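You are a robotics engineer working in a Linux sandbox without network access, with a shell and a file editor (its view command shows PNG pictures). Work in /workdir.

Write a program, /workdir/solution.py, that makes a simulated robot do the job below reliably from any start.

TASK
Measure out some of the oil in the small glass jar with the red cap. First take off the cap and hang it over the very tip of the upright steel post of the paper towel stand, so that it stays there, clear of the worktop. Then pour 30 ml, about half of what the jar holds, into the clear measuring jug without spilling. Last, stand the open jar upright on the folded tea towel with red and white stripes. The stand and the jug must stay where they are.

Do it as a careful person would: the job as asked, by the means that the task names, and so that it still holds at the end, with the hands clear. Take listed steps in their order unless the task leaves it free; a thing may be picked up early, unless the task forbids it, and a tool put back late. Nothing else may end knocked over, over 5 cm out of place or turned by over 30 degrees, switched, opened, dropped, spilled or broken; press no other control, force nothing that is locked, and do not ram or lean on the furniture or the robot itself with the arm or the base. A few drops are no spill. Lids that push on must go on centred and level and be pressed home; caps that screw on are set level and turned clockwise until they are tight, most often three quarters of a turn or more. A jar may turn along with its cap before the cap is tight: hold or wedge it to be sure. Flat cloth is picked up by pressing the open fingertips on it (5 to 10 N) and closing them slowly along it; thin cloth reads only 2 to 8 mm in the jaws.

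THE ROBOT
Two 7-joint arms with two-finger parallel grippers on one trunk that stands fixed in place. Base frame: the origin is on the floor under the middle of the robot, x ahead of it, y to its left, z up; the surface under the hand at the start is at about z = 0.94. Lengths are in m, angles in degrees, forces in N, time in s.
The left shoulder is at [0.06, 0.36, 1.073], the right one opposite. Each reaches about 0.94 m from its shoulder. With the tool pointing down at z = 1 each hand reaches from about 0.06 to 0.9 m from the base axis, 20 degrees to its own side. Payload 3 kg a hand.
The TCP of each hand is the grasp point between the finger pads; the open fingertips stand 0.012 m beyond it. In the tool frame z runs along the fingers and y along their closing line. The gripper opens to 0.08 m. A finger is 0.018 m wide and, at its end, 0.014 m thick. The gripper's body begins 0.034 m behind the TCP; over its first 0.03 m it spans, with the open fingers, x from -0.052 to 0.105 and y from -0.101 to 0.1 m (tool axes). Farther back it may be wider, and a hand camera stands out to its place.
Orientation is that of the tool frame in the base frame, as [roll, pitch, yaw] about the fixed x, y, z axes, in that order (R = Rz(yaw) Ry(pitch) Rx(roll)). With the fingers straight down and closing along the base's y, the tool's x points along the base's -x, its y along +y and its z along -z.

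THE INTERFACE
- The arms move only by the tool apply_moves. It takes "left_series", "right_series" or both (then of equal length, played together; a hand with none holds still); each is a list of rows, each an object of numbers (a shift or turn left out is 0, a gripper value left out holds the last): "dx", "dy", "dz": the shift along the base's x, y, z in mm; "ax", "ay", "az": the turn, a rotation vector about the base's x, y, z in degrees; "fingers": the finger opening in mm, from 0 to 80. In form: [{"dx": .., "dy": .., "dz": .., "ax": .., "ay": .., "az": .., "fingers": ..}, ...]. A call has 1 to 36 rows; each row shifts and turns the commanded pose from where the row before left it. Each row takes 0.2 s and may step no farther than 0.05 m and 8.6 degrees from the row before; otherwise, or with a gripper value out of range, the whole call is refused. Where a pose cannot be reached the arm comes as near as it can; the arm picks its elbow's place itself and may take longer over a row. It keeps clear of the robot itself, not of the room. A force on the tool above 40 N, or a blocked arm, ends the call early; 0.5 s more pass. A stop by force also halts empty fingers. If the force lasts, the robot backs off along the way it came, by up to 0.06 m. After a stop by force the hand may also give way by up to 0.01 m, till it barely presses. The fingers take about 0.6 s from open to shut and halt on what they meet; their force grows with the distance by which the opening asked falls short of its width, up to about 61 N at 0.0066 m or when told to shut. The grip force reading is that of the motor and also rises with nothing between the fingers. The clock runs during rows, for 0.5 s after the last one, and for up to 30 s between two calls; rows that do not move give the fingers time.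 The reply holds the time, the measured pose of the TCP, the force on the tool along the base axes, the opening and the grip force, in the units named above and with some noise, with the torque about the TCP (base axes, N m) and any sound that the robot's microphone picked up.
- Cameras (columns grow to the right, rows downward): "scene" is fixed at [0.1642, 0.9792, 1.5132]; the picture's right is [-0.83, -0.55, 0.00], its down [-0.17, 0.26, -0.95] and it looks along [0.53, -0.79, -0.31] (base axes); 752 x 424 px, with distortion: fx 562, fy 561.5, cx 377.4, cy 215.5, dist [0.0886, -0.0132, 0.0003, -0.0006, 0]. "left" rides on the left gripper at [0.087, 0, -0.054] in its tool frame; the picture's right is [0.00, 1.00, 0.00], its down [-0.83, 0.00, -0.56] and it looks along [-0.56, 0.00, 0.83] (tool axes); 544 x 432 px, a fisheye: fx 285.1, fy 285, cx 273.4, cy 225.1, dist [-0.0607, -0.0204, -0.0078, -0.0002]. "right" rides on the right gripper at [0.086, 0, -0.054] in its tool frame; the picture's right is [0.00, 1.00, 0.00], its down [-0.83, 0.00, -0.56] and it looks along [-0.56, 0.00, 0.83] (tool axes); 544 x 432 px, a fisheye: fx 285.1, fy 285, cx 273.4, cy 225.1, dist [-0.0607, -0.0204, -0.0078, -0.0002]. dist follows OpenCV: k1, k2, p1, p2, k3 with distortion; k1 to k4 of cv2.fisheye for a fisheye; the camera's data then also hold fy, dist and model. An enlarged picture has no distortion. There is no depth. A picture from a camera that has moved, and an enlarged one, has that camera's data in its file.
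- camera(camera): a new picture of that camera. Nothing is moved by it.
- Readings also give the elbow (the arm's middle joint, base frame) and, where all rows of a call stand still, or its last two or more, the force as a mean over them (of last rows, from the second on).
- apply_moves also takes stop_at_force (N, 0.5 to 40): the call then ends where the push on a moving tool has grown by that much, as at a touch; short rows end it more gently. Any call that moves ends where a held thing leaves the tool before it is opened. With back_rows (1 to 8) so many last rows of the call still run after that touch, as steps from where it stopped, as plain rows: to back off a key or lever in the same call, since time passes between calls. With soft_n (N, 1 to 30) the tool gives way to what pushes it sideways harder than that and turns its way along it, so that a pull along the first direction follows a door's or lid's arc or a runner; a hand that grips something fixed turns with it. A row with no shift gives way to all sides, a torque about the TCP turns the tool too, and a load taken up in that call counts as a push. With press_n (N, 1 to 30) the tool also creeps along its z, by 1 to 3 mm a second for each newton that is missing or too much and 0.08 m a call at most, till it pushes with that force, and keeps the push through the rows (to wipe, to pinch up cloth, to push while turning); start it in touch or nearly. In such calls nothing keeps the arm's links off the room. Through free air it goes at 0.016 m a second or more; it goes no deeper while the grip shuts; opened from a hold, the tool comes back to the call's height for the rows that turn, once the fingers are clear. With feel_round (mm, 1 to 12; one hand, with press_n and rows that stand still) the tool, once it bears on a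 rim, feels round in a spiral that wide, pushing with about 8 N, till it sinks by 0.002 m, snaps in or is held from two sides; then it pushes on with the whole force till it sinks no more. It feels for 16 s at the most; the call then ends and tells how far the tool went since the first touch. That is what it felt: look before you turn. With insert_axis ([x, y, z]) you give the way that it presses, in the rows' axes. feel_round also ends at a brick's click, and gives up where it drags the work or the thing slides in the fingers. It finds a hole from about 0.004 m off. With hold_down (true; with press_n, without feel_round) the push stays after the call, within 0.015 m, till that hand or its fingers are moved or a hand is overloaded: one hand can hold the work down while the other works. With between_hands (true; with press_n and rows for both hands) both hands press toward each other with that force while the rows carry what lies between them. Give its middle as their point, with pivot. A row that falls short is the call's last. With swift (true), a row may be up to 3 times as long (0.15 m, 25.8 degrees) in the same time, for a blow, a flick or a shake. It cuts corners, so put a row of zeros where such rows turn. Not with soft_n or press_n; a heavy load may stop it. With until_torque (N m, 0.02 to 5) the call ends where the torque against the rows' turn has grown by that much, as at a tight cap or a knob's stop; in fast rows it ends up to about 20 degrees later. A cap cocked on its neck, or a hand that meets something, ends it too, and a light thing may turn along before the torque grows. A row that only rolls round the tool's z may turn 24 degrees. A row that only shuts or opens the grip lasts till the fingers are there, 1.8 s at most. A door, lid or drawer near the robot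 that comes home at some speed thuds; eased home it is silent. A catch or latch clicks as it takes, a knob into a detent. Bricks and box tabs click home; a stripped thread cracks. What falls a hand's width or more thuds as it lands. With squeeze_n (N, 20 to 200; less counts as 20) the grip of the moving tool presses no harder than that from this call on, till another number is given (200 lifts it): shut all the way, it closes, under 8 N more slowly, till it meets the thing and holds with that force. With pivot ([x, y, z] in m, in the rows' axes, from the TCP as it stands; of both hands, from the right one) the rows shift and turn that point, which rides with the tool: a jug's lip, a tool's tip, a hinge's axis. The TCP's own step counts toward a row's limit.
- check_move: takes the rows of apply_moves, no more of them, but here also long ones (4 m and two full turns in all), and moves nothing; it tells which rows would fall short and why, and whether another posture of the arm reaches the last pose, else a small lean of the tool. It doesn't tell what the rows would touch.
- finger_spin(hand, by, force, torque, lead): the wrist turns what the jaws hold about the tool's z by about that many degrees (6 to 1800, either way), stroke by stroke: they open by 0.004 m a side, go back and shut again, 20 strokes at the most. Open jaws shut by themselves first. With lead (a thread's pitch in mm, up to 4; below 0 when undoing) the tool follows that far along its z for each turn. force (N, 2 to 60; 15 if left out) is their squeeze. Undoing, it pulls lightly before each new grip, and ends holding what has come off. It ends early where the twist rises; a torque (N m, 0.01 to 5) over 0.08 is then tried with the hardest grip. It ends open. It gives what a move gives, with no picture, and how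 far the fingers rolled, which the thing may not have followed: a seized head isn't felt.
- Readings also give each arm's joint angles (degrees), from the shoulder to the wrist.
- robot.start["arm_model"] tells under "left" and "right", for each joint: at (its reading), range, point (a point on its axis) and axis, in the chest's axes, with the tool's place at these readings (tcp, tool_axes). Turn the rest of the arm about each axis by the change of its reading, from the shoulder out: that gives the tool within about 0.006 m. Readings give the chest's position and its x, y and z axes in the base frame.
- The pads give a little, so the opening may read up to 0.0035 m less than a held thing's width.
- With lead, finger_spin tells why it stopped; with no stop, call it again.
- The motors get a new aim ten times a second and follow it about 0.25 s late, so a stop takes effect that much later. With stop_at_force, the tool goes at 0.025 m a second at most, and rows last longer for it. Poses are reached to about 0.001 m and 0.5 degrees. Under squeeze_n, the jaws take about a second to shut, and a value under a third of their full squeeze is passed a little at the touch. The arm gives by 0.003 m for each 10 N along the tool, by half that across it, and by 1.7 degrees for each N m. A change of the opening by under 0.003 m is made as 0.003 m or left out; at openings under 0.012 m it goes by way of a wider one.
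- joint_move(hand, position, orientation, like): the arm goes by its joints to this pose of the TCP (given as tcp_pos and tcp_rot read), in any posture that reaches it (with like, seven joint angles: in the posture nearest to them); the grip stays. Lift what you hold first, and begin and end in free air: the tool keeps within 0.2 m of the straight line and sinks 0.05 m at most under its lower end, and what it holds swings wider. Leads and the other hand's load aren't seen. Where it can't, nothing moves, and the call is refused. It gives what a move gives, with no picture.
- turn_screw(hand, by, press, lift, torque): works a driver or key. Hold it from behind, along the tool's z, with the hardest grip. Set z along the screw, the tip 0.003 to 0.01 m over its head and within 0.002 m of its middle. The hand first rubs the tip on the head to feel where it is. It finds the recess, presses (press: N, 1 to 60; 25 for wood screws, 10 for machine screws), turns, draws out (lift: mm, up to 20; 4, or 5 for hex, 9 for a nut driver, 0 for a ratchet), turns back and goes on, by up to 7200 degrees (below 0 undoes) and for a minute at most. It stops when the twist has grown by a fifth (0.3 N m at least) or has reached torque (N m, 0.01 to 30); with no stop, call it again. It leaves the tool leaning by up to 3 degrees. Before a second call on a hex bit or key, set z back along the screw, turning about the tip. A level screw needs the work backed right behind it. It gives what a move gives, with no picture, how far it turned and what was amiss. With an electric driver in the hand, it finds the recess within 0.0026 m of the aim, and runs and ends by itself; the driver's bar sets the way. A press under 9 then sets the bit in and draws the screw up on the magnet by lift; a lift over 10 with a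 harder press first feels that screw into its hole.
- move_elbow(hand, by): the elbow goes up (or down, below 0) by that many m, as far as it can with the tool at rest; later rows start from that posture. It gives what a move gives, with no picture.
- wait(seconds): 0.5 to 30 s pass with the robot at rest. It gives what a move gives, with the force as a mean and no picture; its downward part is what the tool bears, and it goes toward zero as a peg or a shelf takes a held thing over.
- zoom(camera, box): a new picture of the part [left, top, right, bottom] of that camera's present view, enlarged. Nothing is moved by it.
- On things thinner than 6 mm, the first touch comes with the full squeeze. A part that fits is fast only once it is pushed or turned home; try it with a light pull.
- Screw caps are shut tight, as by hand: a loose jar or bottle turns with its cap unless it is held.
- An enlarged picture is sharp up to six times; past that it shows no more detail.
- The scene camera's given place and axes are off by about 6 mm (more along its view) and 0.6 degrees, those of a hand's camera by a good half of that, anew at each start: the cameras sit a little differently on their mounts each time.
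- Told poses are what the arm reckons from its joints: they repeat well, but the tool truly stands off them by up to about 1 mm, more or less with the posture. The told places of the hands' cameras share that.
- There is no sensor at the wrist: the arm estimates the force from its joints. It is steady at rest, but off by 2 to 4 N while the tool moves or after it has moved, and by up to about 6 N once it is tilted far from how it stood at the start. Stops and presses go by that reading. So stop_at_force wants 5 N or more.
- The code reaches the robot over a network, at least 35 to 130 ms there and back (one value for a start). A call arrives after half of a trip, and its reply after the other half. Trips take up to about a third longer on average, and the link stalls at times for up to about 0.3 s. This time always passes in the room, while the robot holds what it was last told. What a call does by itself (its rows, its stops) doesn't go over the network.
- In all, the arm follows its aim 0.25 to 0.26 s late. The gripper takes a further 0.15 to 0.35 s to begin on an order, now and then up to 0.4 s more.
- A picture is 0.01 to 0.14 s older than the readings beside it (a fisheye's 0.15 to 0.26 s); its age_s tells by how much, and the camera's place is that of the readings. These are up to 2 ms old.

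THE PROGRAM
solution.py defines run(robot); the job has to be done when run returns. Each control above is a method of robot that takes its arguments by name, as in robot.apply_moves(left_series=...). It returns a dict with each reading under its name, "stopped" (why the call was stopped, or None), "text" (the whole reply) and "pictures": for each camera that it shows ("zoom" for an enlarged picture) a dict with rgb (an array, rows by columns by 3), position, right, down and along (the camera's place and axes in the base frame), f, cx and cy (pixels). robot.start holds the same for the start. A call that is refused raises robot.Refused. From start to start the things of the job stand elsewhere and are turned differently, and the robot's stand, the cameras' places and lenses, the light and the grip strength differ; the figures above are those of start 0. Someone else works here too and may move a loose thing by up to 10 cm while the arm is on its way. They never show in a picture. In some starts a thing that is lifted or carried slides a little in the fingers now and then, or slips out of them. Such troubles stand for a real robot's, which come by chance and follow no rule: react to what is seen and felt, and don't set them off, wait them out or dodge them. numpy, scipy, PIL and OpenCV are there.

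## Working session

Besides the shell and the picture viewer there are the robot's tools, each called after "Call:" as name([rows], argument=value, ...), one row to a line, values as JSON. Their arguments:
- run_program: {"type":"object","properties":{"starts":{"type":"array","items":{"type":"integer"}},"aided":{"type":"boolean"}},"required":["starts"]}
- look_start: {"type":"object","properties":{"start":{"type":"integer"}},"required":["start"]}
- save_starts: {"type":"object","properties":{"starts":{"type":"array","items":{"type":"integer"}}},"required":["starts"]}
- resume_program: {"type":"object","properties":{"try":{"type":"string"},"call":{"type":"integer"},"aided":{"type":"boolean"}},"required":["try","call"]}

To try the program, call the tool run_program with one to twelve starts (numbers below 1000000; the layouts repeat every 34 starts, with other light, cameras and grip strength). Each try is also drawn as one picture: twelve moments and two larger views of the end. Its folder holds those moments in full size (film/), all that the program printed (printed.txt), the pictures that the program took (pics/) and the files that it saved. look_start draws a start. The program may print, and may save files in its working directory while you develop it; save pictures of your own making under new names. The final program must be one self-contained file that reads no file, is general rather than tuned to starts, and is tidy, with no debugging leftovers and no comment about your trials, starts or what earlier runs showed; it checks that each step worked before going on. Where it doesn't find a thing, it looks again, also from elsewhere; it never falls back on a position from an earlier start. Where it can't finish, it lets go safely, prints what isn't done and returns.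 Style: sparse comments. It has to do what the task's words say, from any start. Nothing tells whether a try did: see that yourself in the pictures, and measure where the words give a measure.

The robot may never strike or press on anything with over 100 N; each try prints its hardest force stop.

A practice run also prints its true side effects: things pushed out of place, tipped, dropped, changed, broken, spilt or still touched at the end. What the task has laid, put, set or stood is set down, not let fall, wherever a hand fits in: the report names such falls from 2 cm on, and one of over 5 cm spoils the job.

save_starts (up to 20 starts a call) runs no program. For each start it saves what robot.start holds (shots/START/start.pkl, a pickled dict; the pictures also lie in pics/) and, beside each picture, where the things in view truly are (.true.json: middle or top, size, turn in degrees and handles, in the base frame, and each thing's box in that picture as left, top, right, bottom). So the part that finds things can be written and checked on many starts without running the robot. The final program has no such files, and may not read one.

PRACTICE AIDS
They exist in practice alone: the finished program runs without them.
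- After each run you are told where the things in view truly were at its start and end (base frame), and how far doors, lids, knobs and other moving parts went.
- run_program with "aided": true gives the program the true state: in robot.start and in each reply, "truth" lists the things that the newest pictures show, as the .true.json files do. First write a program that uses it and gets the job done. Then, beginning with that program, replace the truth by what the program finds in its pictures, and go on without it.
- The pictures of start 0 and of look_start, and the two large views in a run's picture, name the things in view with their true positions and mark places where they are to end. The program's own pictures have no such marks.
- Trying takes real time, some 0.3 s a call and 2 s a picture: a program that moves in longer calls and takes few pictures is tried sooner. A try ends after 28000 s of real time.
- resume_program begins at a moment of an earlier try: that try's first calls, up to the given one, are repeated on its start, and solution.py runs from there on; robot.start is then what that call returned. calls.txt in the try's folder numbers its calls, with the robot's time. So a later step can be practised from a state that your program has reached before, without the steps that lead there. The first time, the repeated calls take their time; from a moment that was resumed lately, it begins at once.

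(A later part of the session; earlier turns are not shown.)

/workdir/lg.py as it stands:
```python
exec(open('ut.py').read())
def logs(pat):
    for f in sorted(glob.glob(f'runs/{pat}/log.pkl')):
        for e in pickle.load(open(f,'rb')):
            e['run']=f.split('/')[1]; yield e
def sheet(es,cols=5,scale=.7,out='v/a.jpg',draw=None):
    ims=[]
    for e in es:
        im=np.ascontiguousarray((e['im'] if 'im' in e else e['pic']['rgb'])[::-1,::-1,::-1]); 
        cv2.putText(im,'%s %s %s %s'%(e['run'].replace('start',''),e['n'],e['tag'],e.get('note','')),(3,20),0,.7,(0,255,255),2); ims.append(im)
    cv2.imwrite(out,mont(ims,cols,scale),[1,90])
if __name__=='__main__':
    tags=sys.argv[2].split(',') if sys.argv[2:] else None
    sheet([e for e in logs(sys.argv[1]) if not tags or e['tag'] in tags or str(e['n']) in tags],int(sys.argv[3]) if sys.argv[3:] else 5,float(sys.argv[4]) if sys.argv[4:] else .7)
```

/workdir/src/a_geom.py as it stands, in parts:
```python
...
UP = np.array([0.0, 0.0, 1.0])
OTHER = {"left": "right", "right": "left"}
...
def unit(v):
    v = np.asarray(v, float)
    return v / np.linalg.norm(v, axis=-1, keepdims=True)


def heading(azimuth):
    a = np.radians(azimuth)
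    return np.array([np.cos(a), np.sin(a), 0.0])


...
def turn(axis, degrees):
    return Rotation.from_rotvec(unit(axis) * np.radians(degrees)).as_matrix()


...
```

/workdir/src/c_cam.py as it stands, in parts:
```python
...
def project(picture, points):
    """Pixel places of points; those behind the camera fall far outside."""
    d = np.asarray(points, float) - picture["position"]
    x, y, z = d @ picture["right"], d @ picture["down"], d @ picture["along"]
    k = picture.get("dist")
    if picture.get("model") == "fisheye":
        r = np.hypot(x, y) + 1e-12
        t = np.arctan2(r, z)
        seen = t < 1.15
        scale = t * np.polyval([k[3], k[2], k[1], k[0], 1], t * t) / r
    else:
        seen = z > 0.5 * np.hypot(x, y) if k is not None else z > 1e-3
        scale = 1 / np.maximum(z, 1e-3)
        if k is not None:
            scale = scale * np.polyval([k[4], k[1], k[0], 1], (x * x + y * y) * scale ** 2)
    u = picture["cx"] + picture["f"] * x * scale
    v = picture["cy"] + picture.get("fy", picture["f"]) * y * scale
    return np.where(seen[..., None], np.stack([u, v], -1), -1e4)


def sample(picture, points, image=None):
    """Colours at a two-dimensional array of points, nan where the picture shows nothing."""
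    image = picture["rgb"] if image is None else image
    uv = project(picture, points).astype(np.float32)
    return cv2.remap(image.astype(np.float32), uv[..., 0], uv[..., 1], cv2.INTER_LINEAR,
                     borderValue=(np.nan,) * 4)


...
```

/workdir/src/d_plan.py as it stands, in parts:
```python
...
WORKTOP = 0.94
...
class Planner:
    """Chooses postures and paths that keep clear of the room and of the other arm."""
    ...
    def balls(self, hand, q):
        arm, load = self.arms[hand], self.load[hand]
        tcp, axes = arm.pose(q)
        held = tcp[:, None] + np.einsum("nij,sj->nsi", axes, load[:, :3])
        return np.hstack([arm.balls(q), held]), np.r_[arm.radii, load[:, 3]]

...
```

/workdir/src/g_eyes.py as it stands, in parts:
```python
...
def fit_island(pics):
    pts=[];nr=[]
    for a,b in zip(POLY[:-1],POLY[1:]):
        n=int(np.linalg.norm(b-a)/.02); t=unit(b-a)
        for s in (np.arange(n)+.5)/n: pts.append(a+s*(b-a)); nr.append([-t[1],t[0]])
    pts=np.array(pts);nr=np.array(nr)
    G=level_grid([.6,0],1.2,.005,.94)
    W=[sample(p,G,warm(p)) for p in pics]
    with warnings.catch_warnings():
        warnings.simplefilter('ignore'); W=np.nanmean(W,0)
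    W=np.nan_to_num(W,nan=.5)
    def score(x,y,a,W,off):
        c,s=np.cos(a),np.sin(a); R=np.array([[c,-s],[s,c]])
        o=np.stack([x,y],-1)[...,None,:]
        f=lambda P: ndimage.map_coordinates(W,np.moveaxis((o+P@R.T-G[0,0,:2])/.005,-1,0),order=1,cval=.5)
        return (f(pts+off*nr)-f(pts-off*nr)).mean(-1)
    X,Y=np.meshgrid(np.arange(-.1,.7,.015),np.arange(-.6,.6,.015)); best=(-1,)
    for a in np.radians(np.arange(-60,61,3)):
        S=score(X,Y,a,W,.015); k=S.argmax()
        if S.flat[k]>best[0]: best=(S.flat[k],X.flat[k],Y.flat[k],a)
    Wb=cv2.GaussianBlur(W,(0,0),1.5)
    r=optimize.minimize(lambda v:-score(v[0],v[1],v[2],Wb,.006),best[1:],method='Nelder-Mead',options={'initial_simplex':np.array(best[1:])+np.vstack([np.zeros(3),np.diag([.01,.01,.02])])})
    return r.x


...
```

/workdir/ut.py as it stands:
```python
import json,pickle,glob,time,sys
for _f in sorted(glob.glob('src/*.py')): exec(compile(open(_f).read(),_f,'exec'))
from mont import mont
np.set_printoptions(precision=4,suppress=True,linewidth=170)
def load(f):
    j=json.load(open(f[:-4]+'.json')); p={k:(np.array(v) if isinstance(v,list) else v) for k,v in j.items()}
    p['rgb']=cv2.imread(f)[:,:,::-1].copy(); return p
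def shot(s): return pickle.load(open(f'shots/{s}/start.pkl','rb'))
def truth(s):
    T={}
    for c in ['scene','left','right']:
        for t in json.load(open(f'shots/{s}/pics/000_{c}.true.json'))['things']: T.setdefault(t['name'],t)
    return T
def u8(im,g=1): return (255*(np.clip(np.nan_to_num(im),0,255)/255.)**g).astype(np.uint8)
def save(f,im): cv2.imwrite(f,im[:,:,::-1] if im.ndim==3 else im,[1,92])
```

View /workdir/v/a.jpg

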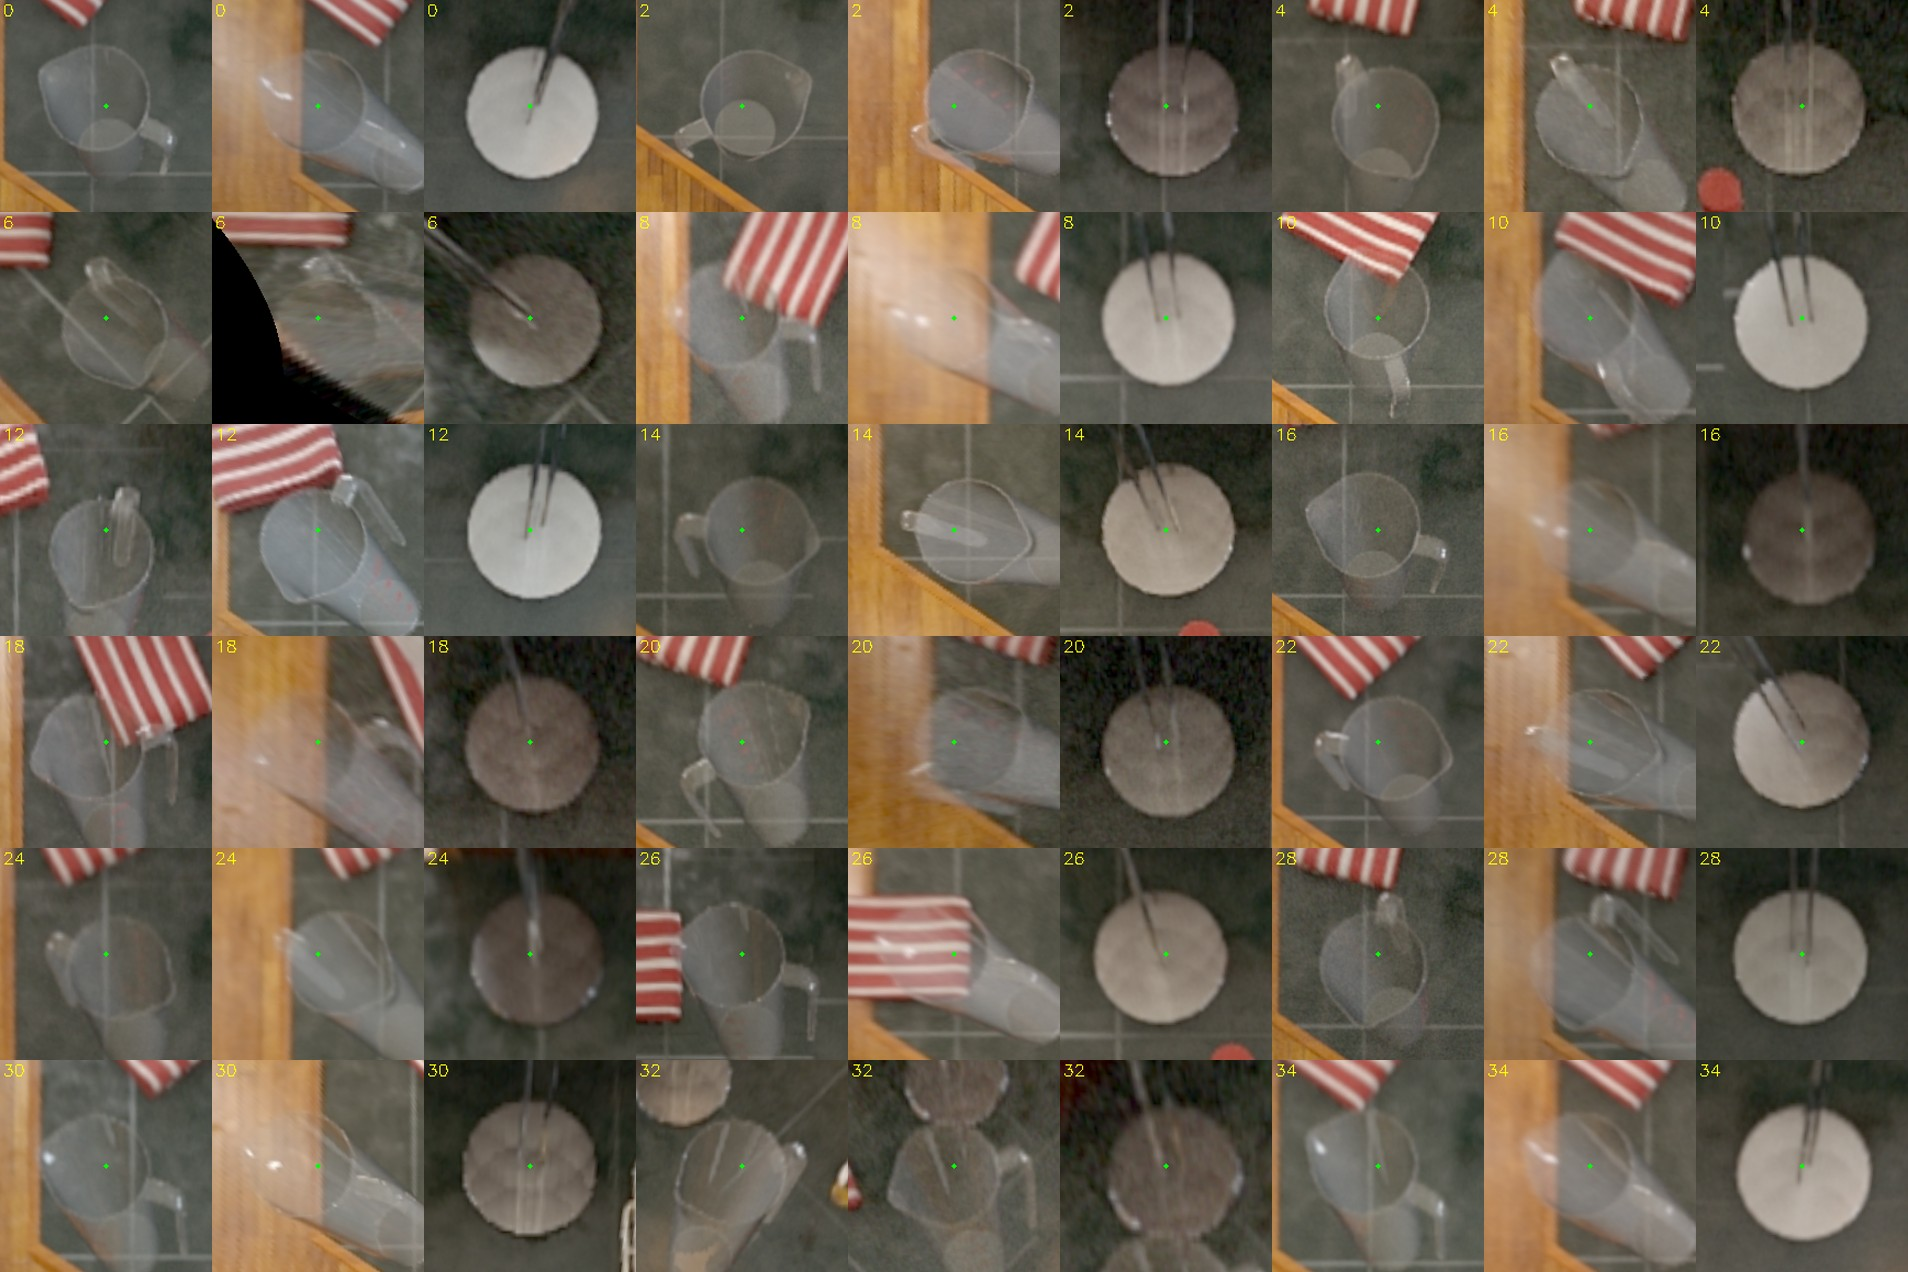

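```bash
cd /workdir; mv src/g_eyes.py old/aid_eyes.py; cat > src/f_find.py <<'E'
# ---------------------------------------------------------------- finding things

JAR_RADIUS, JAR_HEIGHT, NECK_RADIUS, RING_HEIGHT = 0.023, 0.103, 0.0163, 0.0863
CAP_RADIUS, CAP_HEIGHT, CAP_TOP = 0.0195, 0.018, 0.106
POST_HEIGHT, DISC_HEIGHT, JUG_HEIGHT, TOWEL_HEIGHT = 0.314, 0.016, 0.145, 0.017
TOWEL_HALF = np.array([0.083, 0.108])
# Upright shapes, placed by the middle of their top: top radius, bottom radius, height.
LOOSE_CAP = (CAP_RADIUS, CAP_RADIUS, CAP_HEIGHT)
SHUT_CAP = (CAP_RADIUS, CAP_RADIUS, 0.022)
RING = (CAP_RADIUS, CAP_RADIUS, 0.0023)
DISC = (0.075, 0.075, 0.004)
JUG = (0.058, 0.049, JUG_HEIGHT)
# The edge of the dark worktop, from its front corner.
WORKTOP_EDGE = np.array([[0, -0.6], [0, 0], [0.235, 0.35], [0.745, 0.35], [0.93, 0.13]])


def channels(picture):
    return np.moveaxis(cv2.GaussianBlur(picture["rgb"].astype(np.float32), (0, 0), 0.7), -1, 0)


def redness(picture):
    r, g, b = channels(picture)
    return np.clip(((r - g - 1.5 * np.maximum(g - b, 0)) / (r + g + 15) - 0.05) / 0.3, 0, 1)


def warmth(picture):
    r, _, b = channels(picture)
    return np.clip(((r - b) / (r + b + 20) - 0.15) / 0.2, 0, 1)


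def brightness(picture):
    return np.log(channels(picture).mean(0) + 8)


def outline(eye, tops, shape, count=40):
    """Points on the outline of a shape seen from the eye, their outward directions and their weights."""
    top_radius, low_radius, height = shape
    sight = eye - tops[:, None]
    spokes = np.array([heading(a) for a in np.arange(count) * 360 / count])
    slope = (top_radius - low_radius) / height
    front = (sight * spokes).sum(-1) - top_radius > slope * sight[..., 2]
    along = np.cross(UP, spokes) * 2 * np.pi / count
    level = np.hypot(sight[..., 0], sight[..., 1])
    grazing = np.arccos(np.clip((top_radius + slope * sight[..., 2]) / (level + 1e-9), -1, 1))
    angles = np.arctan2(sight[..., 1], sight[..., 0]) + grazing * np.repeat([-1, 1], 8)
    sides = np.stack([np.cos(angles), np.sin(angles), 0 * angles], -1)
    depth = np.tile(np.arange(0.5, 8), 2)[:, None] * height / 8
    parts = [(top_radius * spokes, top_radius * along, spokes + UP, front != (sight[..., 2] > 0)),
             (low_radius * spokes - height * UP, low_radius * along, spokes - UP, front != (sight[..., 2] < -height)),
             ((top_radius - slope * depth) * sides - depth * UP, UP * height / 8, sides, grazing > 0 * angles)]
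    points, runs, outward = (np.hstack([np.broadcast_to(part[i], part[3].shape + (3,)) for part in parts])
                             for i in range(3))
    across = np.cross(runs, unit(sight - points))
    length = np.linalg.norm(across, axis=-1) + 1e-12
    across *= (np.sign((across * outward).sum(-1)) / length)[..., None]
    return tops[:, None] + points, across, length * np.hstack([part[3] for part in parts])


def contrast(views, tops, shape, reach, limit=1.0):
    """How much more the images hold inside the shape's outline than outside it, for each top."""
    total = weights = 0
    for picture, image in views:
        points, across, weight = outline(picture["position"], tops, shape)
        step = sample(picture, points - reach * across, image) - sample(picture, points + reach * across, image)
        weight = weight / weight.sum(1, keepdims=True)
        total = total + (weight * np.nan_to_num(np.clip(step / limit, -1, 1))).sum(1)
        weights = weights + (weight * np.where(np.isnan(step), 0.4, 1)).sum(1)
    return total / weights


def box_grid(centre, half, step):
    ticks = [np.arange(-round(h / step), round(h / step) + 1) * step for h in half]
    return centre + np.stack(np.meshgrid(*ticks), -1).reshape(-1, 3)


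def best_of(score, places):
    scores = np.concatenate([score(part) for part in np.array_split(places, len(places) // 2000 + 1)])
    return places[scores.argmax()], scores.max()


def polish(score, start, steps):
    """The nearby values that score best; those with a step of 0 stay."""
    moves = np.diag(steps)[np.flatnonzero(steps)]
    simplex = np.vstack([np.zeros(len(moves)), np.eye(len(moves))])
    found = optimize.minimize(lambda v: -score((start + v @ moves)[None])[0], simplex[0], method="Nelder-Mead",
                              options={"initial_simplex": simplex, "xatol": 0.02, "fatol": 1e-3})
    return start + found.x @ moves, -found.fun


def find_island(pictures):
    """The worktop's front corner and axes, from its warm wooden edge."""
    points, normals = [], []
    for a, b in zip(WORKTOP_EDGE, WORKTOP_EDGE[1:]):
        for share in np.arange(0.01, np.linalg.norm(b - a), 0.02):
            points.append([*(a + share * unit(b - a)), 0])
            normals.append(np.cross(UP, [*unit(b - a), 0]))
    views = [(picture, warmth(picture)) for picture in pictures]

    def score(places, yaw, reach):
        total = 0
        for (picture, image), side in itertools.product(views, (1, -1)):
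            edge = places[:, None] + (points + side * reach * np.array(normals)) @ turn(UP, yaw).T
            total = total + side * np.nan_to_num(sample(picture, edge, image), nan=0.5).mean(1)
        return total / len(views)

    places = box_grid([0.3, 0, WORKTOP], (0.4, 0.6, 0), 0.02)
    (corner, _), yaw = max(((best_of(lambda p: score(p, yaw, 0.018), places), yaw) for yaw in range(-60, 61, 3)),
                           key=lambda found: found[0][1])
    found, fit = polish(lambda v: score(v[:, :3], v[0, 3], 0.008), np.r_[corner, yaw], [0.01, 0.01, 0, 1])
    return (found[:3] * [1, 1, 0], turn(UP, found[3])), fit


def worktop_places(island, height, step):
    """Places over the free part of the worktop."""
    places = box_grid([0.35, -0.03, WORKTOP + height], (0.42, 0.42, 0), step)
    x, y = places[:, 0], places[:, 1]
    free = (x > -0.02) & (y < 1.49 * x + 0.03) & (y < 0.37) & ((x < 0.51) | (y > 0.09))
    return places[free] @ island[1].T + island[0]


def find_cap(pictures, island):
    views = [(picture, unhidden(picture, redness(picture))) for picture in pictures]
    top, _ = best_of(lambda p: contrast(views, p, SHUT_CAP, 0.009), worktop_places(island, CAP_TOP, 0.006))
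    return polish(lambda p: contrast(views, p, SHUT_CAP, 0.005), top, [0.003, 0.003, 0])


def find_disc(pictures, island):
    views = [(picture, unhidden(picture, brightness(picture))) for picture in pictures]
    top, _ = best_of(lambda p: contrast(views, p, DISC, 0.007, 0.3), worktop_places(island, DISC_HEIGHT, 0.006))
    return polish(lambda p: contrast(views, p, DISC, 0.004, 0.5), top, [0.003, 0.003, 0])


def find_jug(pictures, island, post):
    views = [(picture, unhidden(picture, brightness(picture))) for picture in pictures]
    places = worktop_places(island, JUG_HEIGHT, 0.005)
    places = places[np.linalg.norm((places - post)[:, :2], axis=1) > 0.12]
    top, _ = best_of(lambda p: contrast(views, p, JUG, 0.005, 0.12), places)
    return polish(lambda p: contrast(views, p, JUG, 0.004, 0.12), top, [0.003, 0.003, 0])


def fit_red(picture, guess, shape, half):
    """The top of a red shape within that box about the guess, and how well it shows."""
    views = [(picture, redness(picture))]
    reach = min(0.003, shape[2] / 2)
    top, _ = best_of(lambda p: contrast(views, p, shape, reach), box_grid(guess, half, max(reach, 0.0015)))
    for reach in (reach, 0.0008):
        top, score = polish(lambda p: contrast(views, p, shape, reach), top, [0.001] * 3)
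    return top, score
E
cat >> src/c_cam.py <<'E'


def unhidden(picture, image):
    """The image with nan where the robot, its load or the lens's rim is in the way."""
    hidden = np.zeros(image.shape, np.uint8)
    for centre, radius in zip(*picture["balls"]):
        span = np.linalg.norm(centre - picture["position"])
        u, v = project(picture, centre)
        if span > 1.2 * radius and u > -1e3:
            cv2.circle(hidden, (int(u), int(v)), int(picture["f"] * np.arcsin(radius / span)), 1, -1)
    rows, columns = np.indices(image.shape)
    hidden[np.hypot(columns - picture["cx"], rows - picture["cy"]) > 0.93 * picture["f"]] = 1
    return np.where(hidden, np.nan, image)
E
cat > tv.py <<'E'
exec(open('lg.py').read().split("if __name__")[0])
F=pickle.load(open('isl.pkl','rb'))
def startpics(s):
    d=shot(s); pl=Planner(d); P=[]
    B=[pl.balls(h,pl.q[h]) for h in OTHER]; balls=(np.vstack([b[0][0] for b in B]),np.concatenate([b[1] for b in B]))
    return [dict(d['pictures'][h],balls=balls) for h in OTHER]
def isl(s): return (np.array([F[s][0],F[s][1],0]),turn(UP,np.degrees(F[s][2])))
def jugaxis(T):
    c=np.array(T['measuring jug']['centre']); return c-.012*unit((np.array(T['measuring jug']['handles'][0])-c)*[1,1,0])
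def mm(v): return np.round(np.array(v)*1000,1)
E
cat > /tmp/x.py <<'E'
exec(open('tv.py').read())
for s in range(int(sys.argv[1]),40,2):
    P=startpics(s); T=truth(s); t0=time.time()
    I,f=find_island(P); t1=time.time()
    c,sc=find_cap(P,I); d,sd=find_disc(P,I); j,sj=find_jug(P,I,d); j1,sj1=find_jug(P[:1],I,d)
    print(s,'isl',mm(I[0][:2]-F[s][:2]),'%.2f'%f,'cap',mm(c-T['lid']['centre'])[:2],'%.2f'%sc,'disc',mm(d-T['paper towel stand']['centre'])[:2],'%.2f'%sd,'jug',mm(j-jugaxis(T))[:2],'%.2f'%sj,mm(j1-jugaxis(T))[:2],'%.2f'%sj1,'t %.1f %.1f'%(t1-t0,time.time()-t1),flush=True)
E
export OMP_NUM_THREADS=1; python3 /tmp/x.py 0 > /tmp/a0 2>&1 & python3 /tmp/x.py 1 > /tmp/a1 2>&1; wait; cat /tmp/a0 /tmp/a1
```

```text
Traceback (most recent call last):
  File "/tmp/x.py", line 1, in <module>
    exec(open('tv.py').read())
    ~~~~^^^^^^^^^^^^^^^^^^^^^^
  File "<string>", line 1, in <module>
  File "<string>", line 1, in <module>
  File "<string>", line 2, in <module>
  File "src/h_job.py", line 9, in <module>
    class Job(Eyes):
              ^^^^
NameError: name 'Eyes' is not defined. Did you mean: 'bytes'?
Traceback (most recent call last):
  File "/tmp/x.py", line 1, in <module>
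    exec(open('tv.py').read())
    ~~~~^^^^^^^^^^^^^^^^^^^^^^
  File "<string>", line 1, in <module>
  File "<string>", line 1, in <module>
  File "<string>", line 2, in <module>
  File "src/h_job.py", line 9, in <module>
    class Job(Eyes):
              ^^^^
NameError: name 'Eyes' is not defined. Did you mean: 'bytes'?
```

```bash
cd /workdir; printf 'class Eyes(Rig):\n    pass\n' > src/g_eyes.py; export OMP_NUM_THREADS=1; python3 /tmp/x.py 0 > /tmp/a0 2>&1 & python3 /tmp/x.py 1 > /tmp/a1 2>&1; wait; cat /tmp/a0 /tmp/a1
```

```text
0 isl [-1.7 -1.7] 0.72 cap [ 0.1 -3.2] 0.97 disc [-5.9 -0.2] 0.96 jug [ 7.1 -6.3] 0.66 [10.9 -4.3] 0.81 t 2.4 2.2
2 isl [1.8 7. ] 0.70 cap [-0.9 -4.7] 0.84 disc [-9.1 -5.4] 0.76 jug [  4.2 -12.1] 0.62 [ 3.  -9.7] 0.66 t 2.5 2.3
4 isl [-1.8  0.2] 0.85 cap [-1.6  0.4] 0.83 disc [-5.6  0.4] 0.99 jug [1.8 3.8] 0.72 [-1.1 -8.2] 0.87 t 2.6 2.4
6 isl [-0.7 -4.5] 0.70 cap [-0.7 -4.7] 0.99 disc [ -7.9 -10.1] 0.97 jug [-0.  -4.8] 0.59 [ 6.4 -2.2] 0.79 t 2.6 2.5
8 isl [1.1 1. ] 0.70 cap [ 3.8 -2.3] 1.00 disc [-3.5  1. ] 0.99 jug [ 8.6 -0.8] 0.57 [ 237.6 -100.9] 0.54 t 2.9 2.5
10 isl [-1.7 -0.5] 0.78 cap [-2.  -0.2] 0.99 disc [-7.1 -2.7] 0.99 jug [-2.7 -3. ] 0.45 [15.8 -9. ] 0.68 t 2.8 2.4
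12 isl [0.4 3.6] 0.71 cap [-3.5 -1.1] 0.96 disc [-6.8  0.1] 0.64 jug [-2.4 -1.8] 0.81 [-4.5 -1.5] 0.94 t 2.8 2.5
14 isl [2.5 0.4] 0.73 cap [ 1.8 -4.6] 0.97 disc [-4.4 -3.8] 1.00 jug [  2.6 -11.5] 0.71 [  5.1 -13.7] 0.77 t 2.7 2.3
16 isl [1.2 0.4] 0.68 cap [ 0.1 -6.1] 0.90 disc [-7.9  1.6] 0.70 jug [ 3.  -6.2] 0.64 [ 8.  -5.9] 0.75 t 2.5 2.5
18 isl [ 1.4 -0.1] 0.74 cap [ 0.1 -1.7] 0.99 disc [-6.1  0.5] 0.96 jug [4.8 1.7] 0.66 [10.9  0.7] 0.62 t 3.0 2.5
20 isl [ 0.2 -1.4] 0.70 cap [-1.5 -1.9] 0.89 disc [-8.5 -1.2] 0.86 jug [ 2.9 -5. ] 0.67 [10.8 -3.4] 0.85 t 2.7 2.5
22 isl [-2.2 -0. ] 0.69 cap [-0.8  1.1] 0.86 disc [-5.9  1.6] 0.77 jug [ 3.7 -4.6] 0.52 [  0.2 -10.7] 0.70 t 2.6 2.4
24 isl [0.5 0.5] 0.69 cap [-1.1 -2.6] 0.87 disc [-9.1 -6.9] 0.52 jug [ 1.1 -8.3] 0.65 [-2.8 -5.5] 0.73 t 2.7 2.6
26 isl [1.2 1.7] 0.69 cap [-2.6  3.6] 0.77 disc [-9.1  1.9] 0.95 jug [ 3.6 -5.6] 0.72 [ 0.4 -5.6] 0.86 t 2.8 2.5
28 isl [-0.3  1.6] 0.76 cap [-1.7  1.3] 0.96 disc [-5.2  5.6] 1.00 jug [4.3 0.9] 0.63 [4.2 0.6] 0.83 t 2.7 2.4
30 isl [-1.5 -0.9] 0.77 cap [-2.4 -1.3] 0.83 disc [-9.1 -0.4] 0.94 jug [-1. -2.] 0.64 [-0.7 -2.4] 0.85 t 2.5 2.2
32 isl [ 1.1 -5.8] 0.83 cap [-2.8 -3. ] 0.97 disc [-11.3  -7.1] 0.87 jug [1.2 1.1] 0.69 [3.5 1.2] 0.79 t 2.5 2.4
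34 isl [4.  1.4] 0.71 cap [-2.   0.1] 0.94 disc [-10.1   2.4] 0.99 jug [3.4 1.2] 0.78 [4.4 1.3] 0.80 t 2.5 2.3
36 isl [2.4 2.1] 0.77 cap [-2.  -4.1] 0.87 disc [-8.4 -3.4] 0.76 jug [-2.4  1.2] 0.47 [  0.4 -16.3] 0.78 t 2.5 2.5
38 isl [-1.6 -3.8] 0.88 cap [ 1.4 -7. ] 0.94 disc [-1.9 -7.1] 0.97 jug [ 0.2 -8. ] 0.72 [  9.1 -12.5] 0.95 t 3.0 2.4
1 isl [-2.6 -2.6] 0.78 cap [-0.3 -1.3] 1.00 disc [-4.6  1.6] 1.00 jug [2.9 2.5] 0.61 [ 0.6 -3.5] 0.79 t 2.5 2.3
3 isl [ 1.  -0.6] 0.75 cap [ 1.5 -6.7] 0.90 disc [-4.4 -5.3] 0.98 jug [ 5.5 -3.8] 0.50 [ 3.2 -5.8] 0.65 t 2.5 2.2
5 isl [-0.7  3. ] 0.76 cap [-2.9 -0.2] 0.93 disc [-7.9 -1. ] 1.00 jug [ 5.7 -0. ] 0.61 [ 5.8 -4.6] 0.90 t 2.6 2.5
7 isl [-2.6 -1.1] 0.68 cap [ 0.2 -4. ] 0.96 disc [-5.9 -1.9] 0.88 jug [ 2.1 -7. ] 0.68 [11.7 -4.6] 0.94 t 2.7 2.4
9 isl [-0.3 -2.6] 0.69 cap [-1.9 -1.9] 0.70 disc [-10.5   8.3] 0.66 jug [ 0.  -4.9] 0.75 [ 4.  -1.4] 0.90 t 2.9 2.5
11 isl [-1.9 -2.5] 0.79 cap [-0.6 -3.1] 0.96 disc [-7.6  0.3] 0.99 jug [ 270.  -117.3] 0.43 [  1.7 -14.6] 0.62 t 2.8 2.5
13 isl [1.6 3. ] 0.69 cap [ 1.  -4.5] 0.96 disc [-7.4 -3.5] 0.85 jug [ 3.3 -2.4] 0.77 [ 2.5 -1.6] 0.84 t 2.7 2.5
15 isl [-3.2 -0.6] 0.85 cap [-0.2 -2.5] 1.00 disc [-5.9 -1.2] 0.99 jug [ -3.4 -10.8] 0.69 [  1.  -15.7] 0.53 t 2.6 2.4
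17 isl [-0.7 -1.2] 0.69 cap [5.  0.7] 0.93 disc [-4.7 -1.4] 0.72 jug [13.4 -0. ] 0.63 [ 8.9 -0.2] 0.62 t 2.7 2.5
19 isl [ 0.5 -3.1] 0.73 cap [-0.5  0.3] 0.86 disc [-7.3 -5.3] 0.99 jug [15.7 13.7] 0.40 [ 254.4 -461.2] 0.58 t 2.8 2.5
21 isl [-2.5 -1.4] 0.70 cap [-0.3  1.3] 0.99 disc [-4.3  2.7] 1.00 jug [3.9 3.4] 0.62 [8.8 3.7] 0.71 t 2.7 2.4
23 isl [ 0.2 -1.5] 0.68 cap [ 2.8 -2.6] 0.87 disc [-0.4 -3.5] 0.88 jug [ 9.2 -5.7] 0.58 [ 14.8 -13.6] 0.86 t 2.6 2.4
25 isl [2.3 1.2] 0.61 cap [ 0.1 -0.6] 0.99 disc [-4.   2.1] 0.99 jug [4.2 4.8] 0.44 [   0.5 -149.3] 0.50 t 2.7 2.4
27 isl [-0.   3.1] 0.78 cap [ 1.3 -0.7] 0.77 disc [-3.3  3.8] 0.96 jug [2.1 6.6] 0.60 [ 8.1 -7.1] 0.82 t 2.7 2.5
29 isl [3.2 4.4] 0.67 cap [ 0.4 -0.9] 0.88 disc [-7.5 -1.2] 0.82 jug [ 6.6 -3.8] 0.59 [  34.9 -365.9] 0.59 t 2.7 2.4
31 isl [-0.4 -3.5] 0.72 cap [-0.1 -0. ] 0.98 disc [-9.7 -0.6] 0.99 jug [ 0.8 -8.8] 0.62 [ 1.3 -9.1] 0.71 t 2.7 2.3
33 isl [-1.1 -0.8] 0.75 cap [-1.9 -1.3] 0.91 disc [-10.6   0.5] 0.75 jug [ 2.6 -6.2] 0.83 [ 1.5 -6.7] 0.90 t 2.6 2.3
35 isl [-0.4 -2.8] 0.80 cap [ 0.6 -1. ] 1.00 disc [-4.4 -1.9] 1.00 jug [12.7 16.2] 0.52 [ 9.8 -4.1] 0.63 t 2.5 2.3
37 isl [-0.4  1.4] 0.74 cap [ 0.8 -2.1] 0.99 disc [-6.2 -0.2] 0.99 jug [7.4 2.3] 0.61 [17.2  2.3] 0.71 t 2.5 2.3
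39 isl [3.5 1.9] 0.68 cap [-2.4 -0.5] 0.66 disc [-4.1 -2.7] 1.00 jug [ 9.9 -3.3] 0.69 [12.8 -6.2] 0.80 t 2.6 2.4
```

```bash
cd /workdir && ls && wc -l src/*.py old/*.py && cat src/a_geom.py src/b_arm.py src/c_cam.py
```

```text
__pycache__
fake.py
ff.sh
isl.pkl
lay.py
lg.py
mk.sh
mm.py
mont.py
old
pics
runs
shots
solution.py
src
start0
t2.py
t4.py
tv.py
ut.py
v
   56 src/a_geom.py
   97 src/b_arm.py
   50 src/c_cam.py
  142 src/d_plan.py
  131 src/e_rig.py
  148 src/f_find.py
    2 src/g_eyes.py
  320 src/h_job.py
    7 src/i_run.py
  110 old/aid_eyes.py
   21 old/e1.py
   37 old/e2.py
   24 old/e3.py
   37 old/e4.py
   26 old/e5.py
    3 old/kin.py
   36 old/lib0.py
   54 old/lib1.py
   15 old/t1.py
   18 old/t3.py
 1334 total
"""Uncap the oil jar, hang the cap on the post, pour 30 ml into the jug, stand the jar on the towel."""
import itertools
import warnings

import cv2
import numpy as np
from scipy import ndimage, optimize
from scipy.sparse import csgraph
from scipy.spatial import distance
from scipy.spatial.transform import Rotation

UP = np.array([0.0, 0.0, 1.0])
OTHER = {"left": "right", "right": "left"}


class Trouble(Exception):
    """A step could not be done."""


# ---------------------------------------------------------------- geometry

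def unit(v):
    v = np.asarray(v, float)
    return v / np.linalg.norm(v, axis=-1, keepdims=True)


def heading(azimuth):
    a = np.radians(azimuth)
    return np.array([np.cos(a), np.sin(a), 0.0])


def azimuth_of(v):
    return float(np.degrees(np.arctan2(v[1], v[0])))


def turn(axis, degrees):
    return Rotation.from_rotvec(unit(axis) * np.radians(degrees)).as_matrix()


def tool_axes(azimuth, pitch):
    """Fingers pointing along azimuth and pitched down, closing level, camera on the lower side."""
    z = heading(azimuth) * np.cos(np.radians(pitch)) - UP * np.sin(np.radians(pitch))
    y = heading(azimuth + 90)
    return np.column_stack([np.cross(y, z), y, z])


def between(a, b, share):
    """The pose that lies a share of the way from pose a to pose b."""
    w = Rotation.from_matrix(b[1] @ a[1].T).as_rotvec()
    return a[0] + share * (b[0] - a[0]), Rotation.from_rotvec(share * w).as_matrix() @ a[1]


def gap(a, b):
    """Distance in m and angle in degrees between two poses."""
    return np.linalg.norm(b[0] - a[0]), np.degrees(Rotation.from_matrix(b[1] @ a[1].T).magnitude())


# ---------------------------------------------------------------- arm model

STRAIGHT_UP = np.radians([0, 0, 0, 0, 0, 180, 0])
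# Link number, centre from the shoulder with the arm straight up, radius.
LINK_BALLS = np.array([
    [2, 0, 0, .12, .06], [2, 0, 0, .17, .06],
    [3, 0, 0, .22, .06], [3, .03, .02, .27, .058], [3, .083, .06, .316, .056], [3, .083, .01, .316, .056],
    [4, .083, -.06, .316, .056], [4, .03, -.015, .37, .058], [4, 0, 0, .42, .06],
    [5, 0, 0, .47, .058], [5, 0, .04, .52, .05], [5, 0, .075, .57, .038], [5, 0, .085, .63, .04],
    [5, 0, .082, .7, .05], [5, 0, .035, .7, .054],
    [6, 0, -.005, .7, .05], [6, .045, 0, .69, .05], [6, .088, 0, .735, .046], [6, .088, 0, .69, .048]])
# Centre in the tool frame and radius; the last four are the fingers.
HAND_BALLS = np.array(
    [[0, y, z, .027] for y in (-.078, -.04, 0, .04, .078) for z in (-.056, -.08)]
    + [[0, 0, -.125, .047], [0, 0, -.16, .047], [0, .062, -.122, .028], [0, -.062, -.122, .028],
       [-.036, 0, -.058, .025], [.09, 0, -.057, .02], [.06, 0, -.078, .013],
       [0, .047, 0, .013], [0, -.047, 0, .013], [0, .053, -.02, .016], [0, -.053, -.02, .016]])


class Arm:
    """Kinematics of one arm; every method takes a stack of postures in radians."""

    def __init__(self, start, hand):
        model = start["arm_model"][hand]
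        axes, origin = np.array(start["chest axes"]).T, np.array(start["chest position"])
        self.limits = np.radians(model["range"]).T
        self.at = np.radians(model["at"])
        self.points = np.array(model["point"]) @ axes.T + origin
        self.axes = unit(np.array(model["axis"]) @ axes.T)
        self.tcp = axes @ model["tcp"] + origin
        self.tool = Rotation.from_matrix(axes @ np.array(model["tool_axes"]).T).as_matrix()
        self.shoulder = self.points[0]
        R, t = self.links(STRAIGHT_UP)
        link = LINK_BALLS[:, 0].astype(int)
        centres = np.einsum("sji,sj->si", R[0, link], LINK_BALLS[:, 1:4] + self.shoulder - t[0, link])
        self.ball_link = np.r_[link, np.full(len(HAND_BALLS), 7)]
        self.ball_at = np.vstack([centres, HAND_BALLS[:, :3] @ self.tool.T + self.tcp])
        self.radii = np.r_[LINK_BALLS[:, 4], HAND_BALLS[:, 3]]

    def links(self, q):
        q = np.atleast_2d(q)
        R, t = [np.tile(np.eye(3), (len(q), 1, 1))], [np.zeros((len(q), 3))]
        for point, axis, angle in zip(self.points, self.axes, (q - self.at).T):
            K = np.cross(np.eye(3), axis)
            r = np.eye(3) + np.sin(angle)[:, None, None] * K + (1 - np.cos(angle))[:, None, None] * (K @ K)
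            t.append(t[-1] + np.einsum("nij,nj->ni", R[-1], point - r @ point))
            R.append(R[-1] @ r)
        return np.stack(R, 1), np.stack(t, 1)

    def pose(self, q):
        R, t = self.links(q)
        return R[:, 7] @ self.tcp + t[:, 7], R[:, 7] @ self.tool

    def balls(self, q):
        R, t = self.links(q)
        return np.einsum("nsij,sj->nsi", R[:, self.ball_link], self.ball_at) + t[:, self.ball_link]

    def solve(self, pose, seeds, steps=60):
        """The postures nearest to the seeds that give the pose, and which of them truly do."""
        q = np.array(np.atleast_2d(seeds), float)
        low, high = self.limits[0] + 0.05, self.limits[1] - 0.05
        for _ in range(steps):
            R, t = self.links(q)
            tcp = R[:, 7] @ self.tcp + t[:, 7]
            twist = Rotation.from_matrix(pose[1] @ (R[:, 7] @ self.tool).transpose(0, 2, 1)).as_rotvec()
            miss = np.hstack([pose[0] - tcp, 0.3 * twist])
            good = np.linalg.norm(miss, axis=1) < 3e-4
            if good.all():
                break
            axes = np.einsum("nkij,kj->nki", R[:, :7], self.axes)
            points = np.einsum("nkij,kj->nki", R[:, :7], self.points) + t[:, :7]
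            J = np.concatenate([np.cross(axes, tcp[:, None] - points), 0.3 * axes], axis=2)
            step = (J @ np.linalg.solve(J.transpose(0, 2, 1) @ J + 2e-4 * np.eye(6), miss[..., None]))[..., 0]
            step *= np.minimum(1, 0.35 / (np.abs(step).max(1, keepdims=True) + 1e-9))
            q = np.clip(q + step * ~good[:, None], low, high)
        return q, good

    def follow(self, q, poses):
        """The postures along straight moves through the poses, and which of the runs get through."""
        q = np.atleast_2d(q)
        last = tuple(x[0] for x in self.pose(q[:1]))
        path, good = [q], np.ones(len(q), bool)
        for pose in poses:
            distance, angle = gap(last, pose)
            count = int(max(distance / 0.025, angle / 8)) + 1
            for share in np.arange(1, count + 1) / count:
                q, reached = self.solve(between(last, pose, share), q, steps=10)
                good &= reached
                path.append(q)
            last = pose
        return np.stack(path, 1), good

    def slack(self, q):
        """How far the nearest joint is from its limit."""
        return np.minimum(q - self.limits[0], self.limits[1] - q).min(-1)


# ---------------------------------------------------------------- pictures

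def project(picture, points):
    """Pixel places of points; those behind the camera fall far outside."""
    d = np.asarray(points, float) - picture["position"]
    x, y, z = d @ picture["right"], d @ picture["down"], d @ picture["along"]
    k = picture.get("dist")
    if picture.get("model") == "fisheye":
        r = np.hypot(x, y) + 1e-12
        t = np.arctan2(r, z)
        seen = t < 1.15
        scale = t * np.polyval([k[3], k[2], k[1], k[0], 1], t * t) / r
    else:
        seen = z > 0.5 * np.hypot(x, y) if k is not None else z > 1e-3
        scale = 1 / np.maximum(z, 1e-3)
        if k is not None:
            scale = scale * np.polyval([k[4], k[1], k[0], 1], (x * x + y * y) * scale ** 2)
    u = picture["cx"] + picture["f"] * x * scale
    v = picture["cy"] + picture.get("fy", picture["f"]) * y * scale
    return np.where(seen[..., None], np.stack([u, v], -1), -1e4)


def sample(picture, points, image=None):
    """Colours at a two-dimensional array of points, nan where the picture shows nothing."""
    image = picture["rgb"] if image is None else image
    uv = project(picture, points).astype(np.float32)
    return cv2.remap(image.astype(np.float32), uv[..., 0], uv[..., 1], cv2.INTER_LINEAR,
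                     borderValue=(np.nan,) * 4)


def level_grid(centre, half, step, z):
    """Points of a level square; rows run along x and columns along y."""
    ticks = np.arange(-round(half / step), round(half / step) + 1) * step
    x, y = np.meshgrid(centre[0] + ticks, centre[1] + ticks, indexing="ij")
    return np.dstack([x, y, np.full_like(x, z)])



def unhidden(picture, image):
    """The image with nan where the robot, its load or the lens's rim is in the way."""
    hidden = np.zeros(image.shape, np.uint8)
    for centre, radius in zip(*picture["balls"]):
        span = np.linalg.norm(centre - picture["position"])
        u, v = project(picture, centre)
        if span > 1.2 * radius and u > -1e3:
            cv2.circle(hidden, (int(u), int(v)), int(picture["f"] * np.arcsin(radius / span)), 1, -1)
    rows, columns = np.indices(image.shape)
    hidden[np.hypot(columns - picture["cx"], rows - picture["cy"]) > 0.93 * picture["f"]] = 1
    return np.where(hidden, np.nan, image)
```

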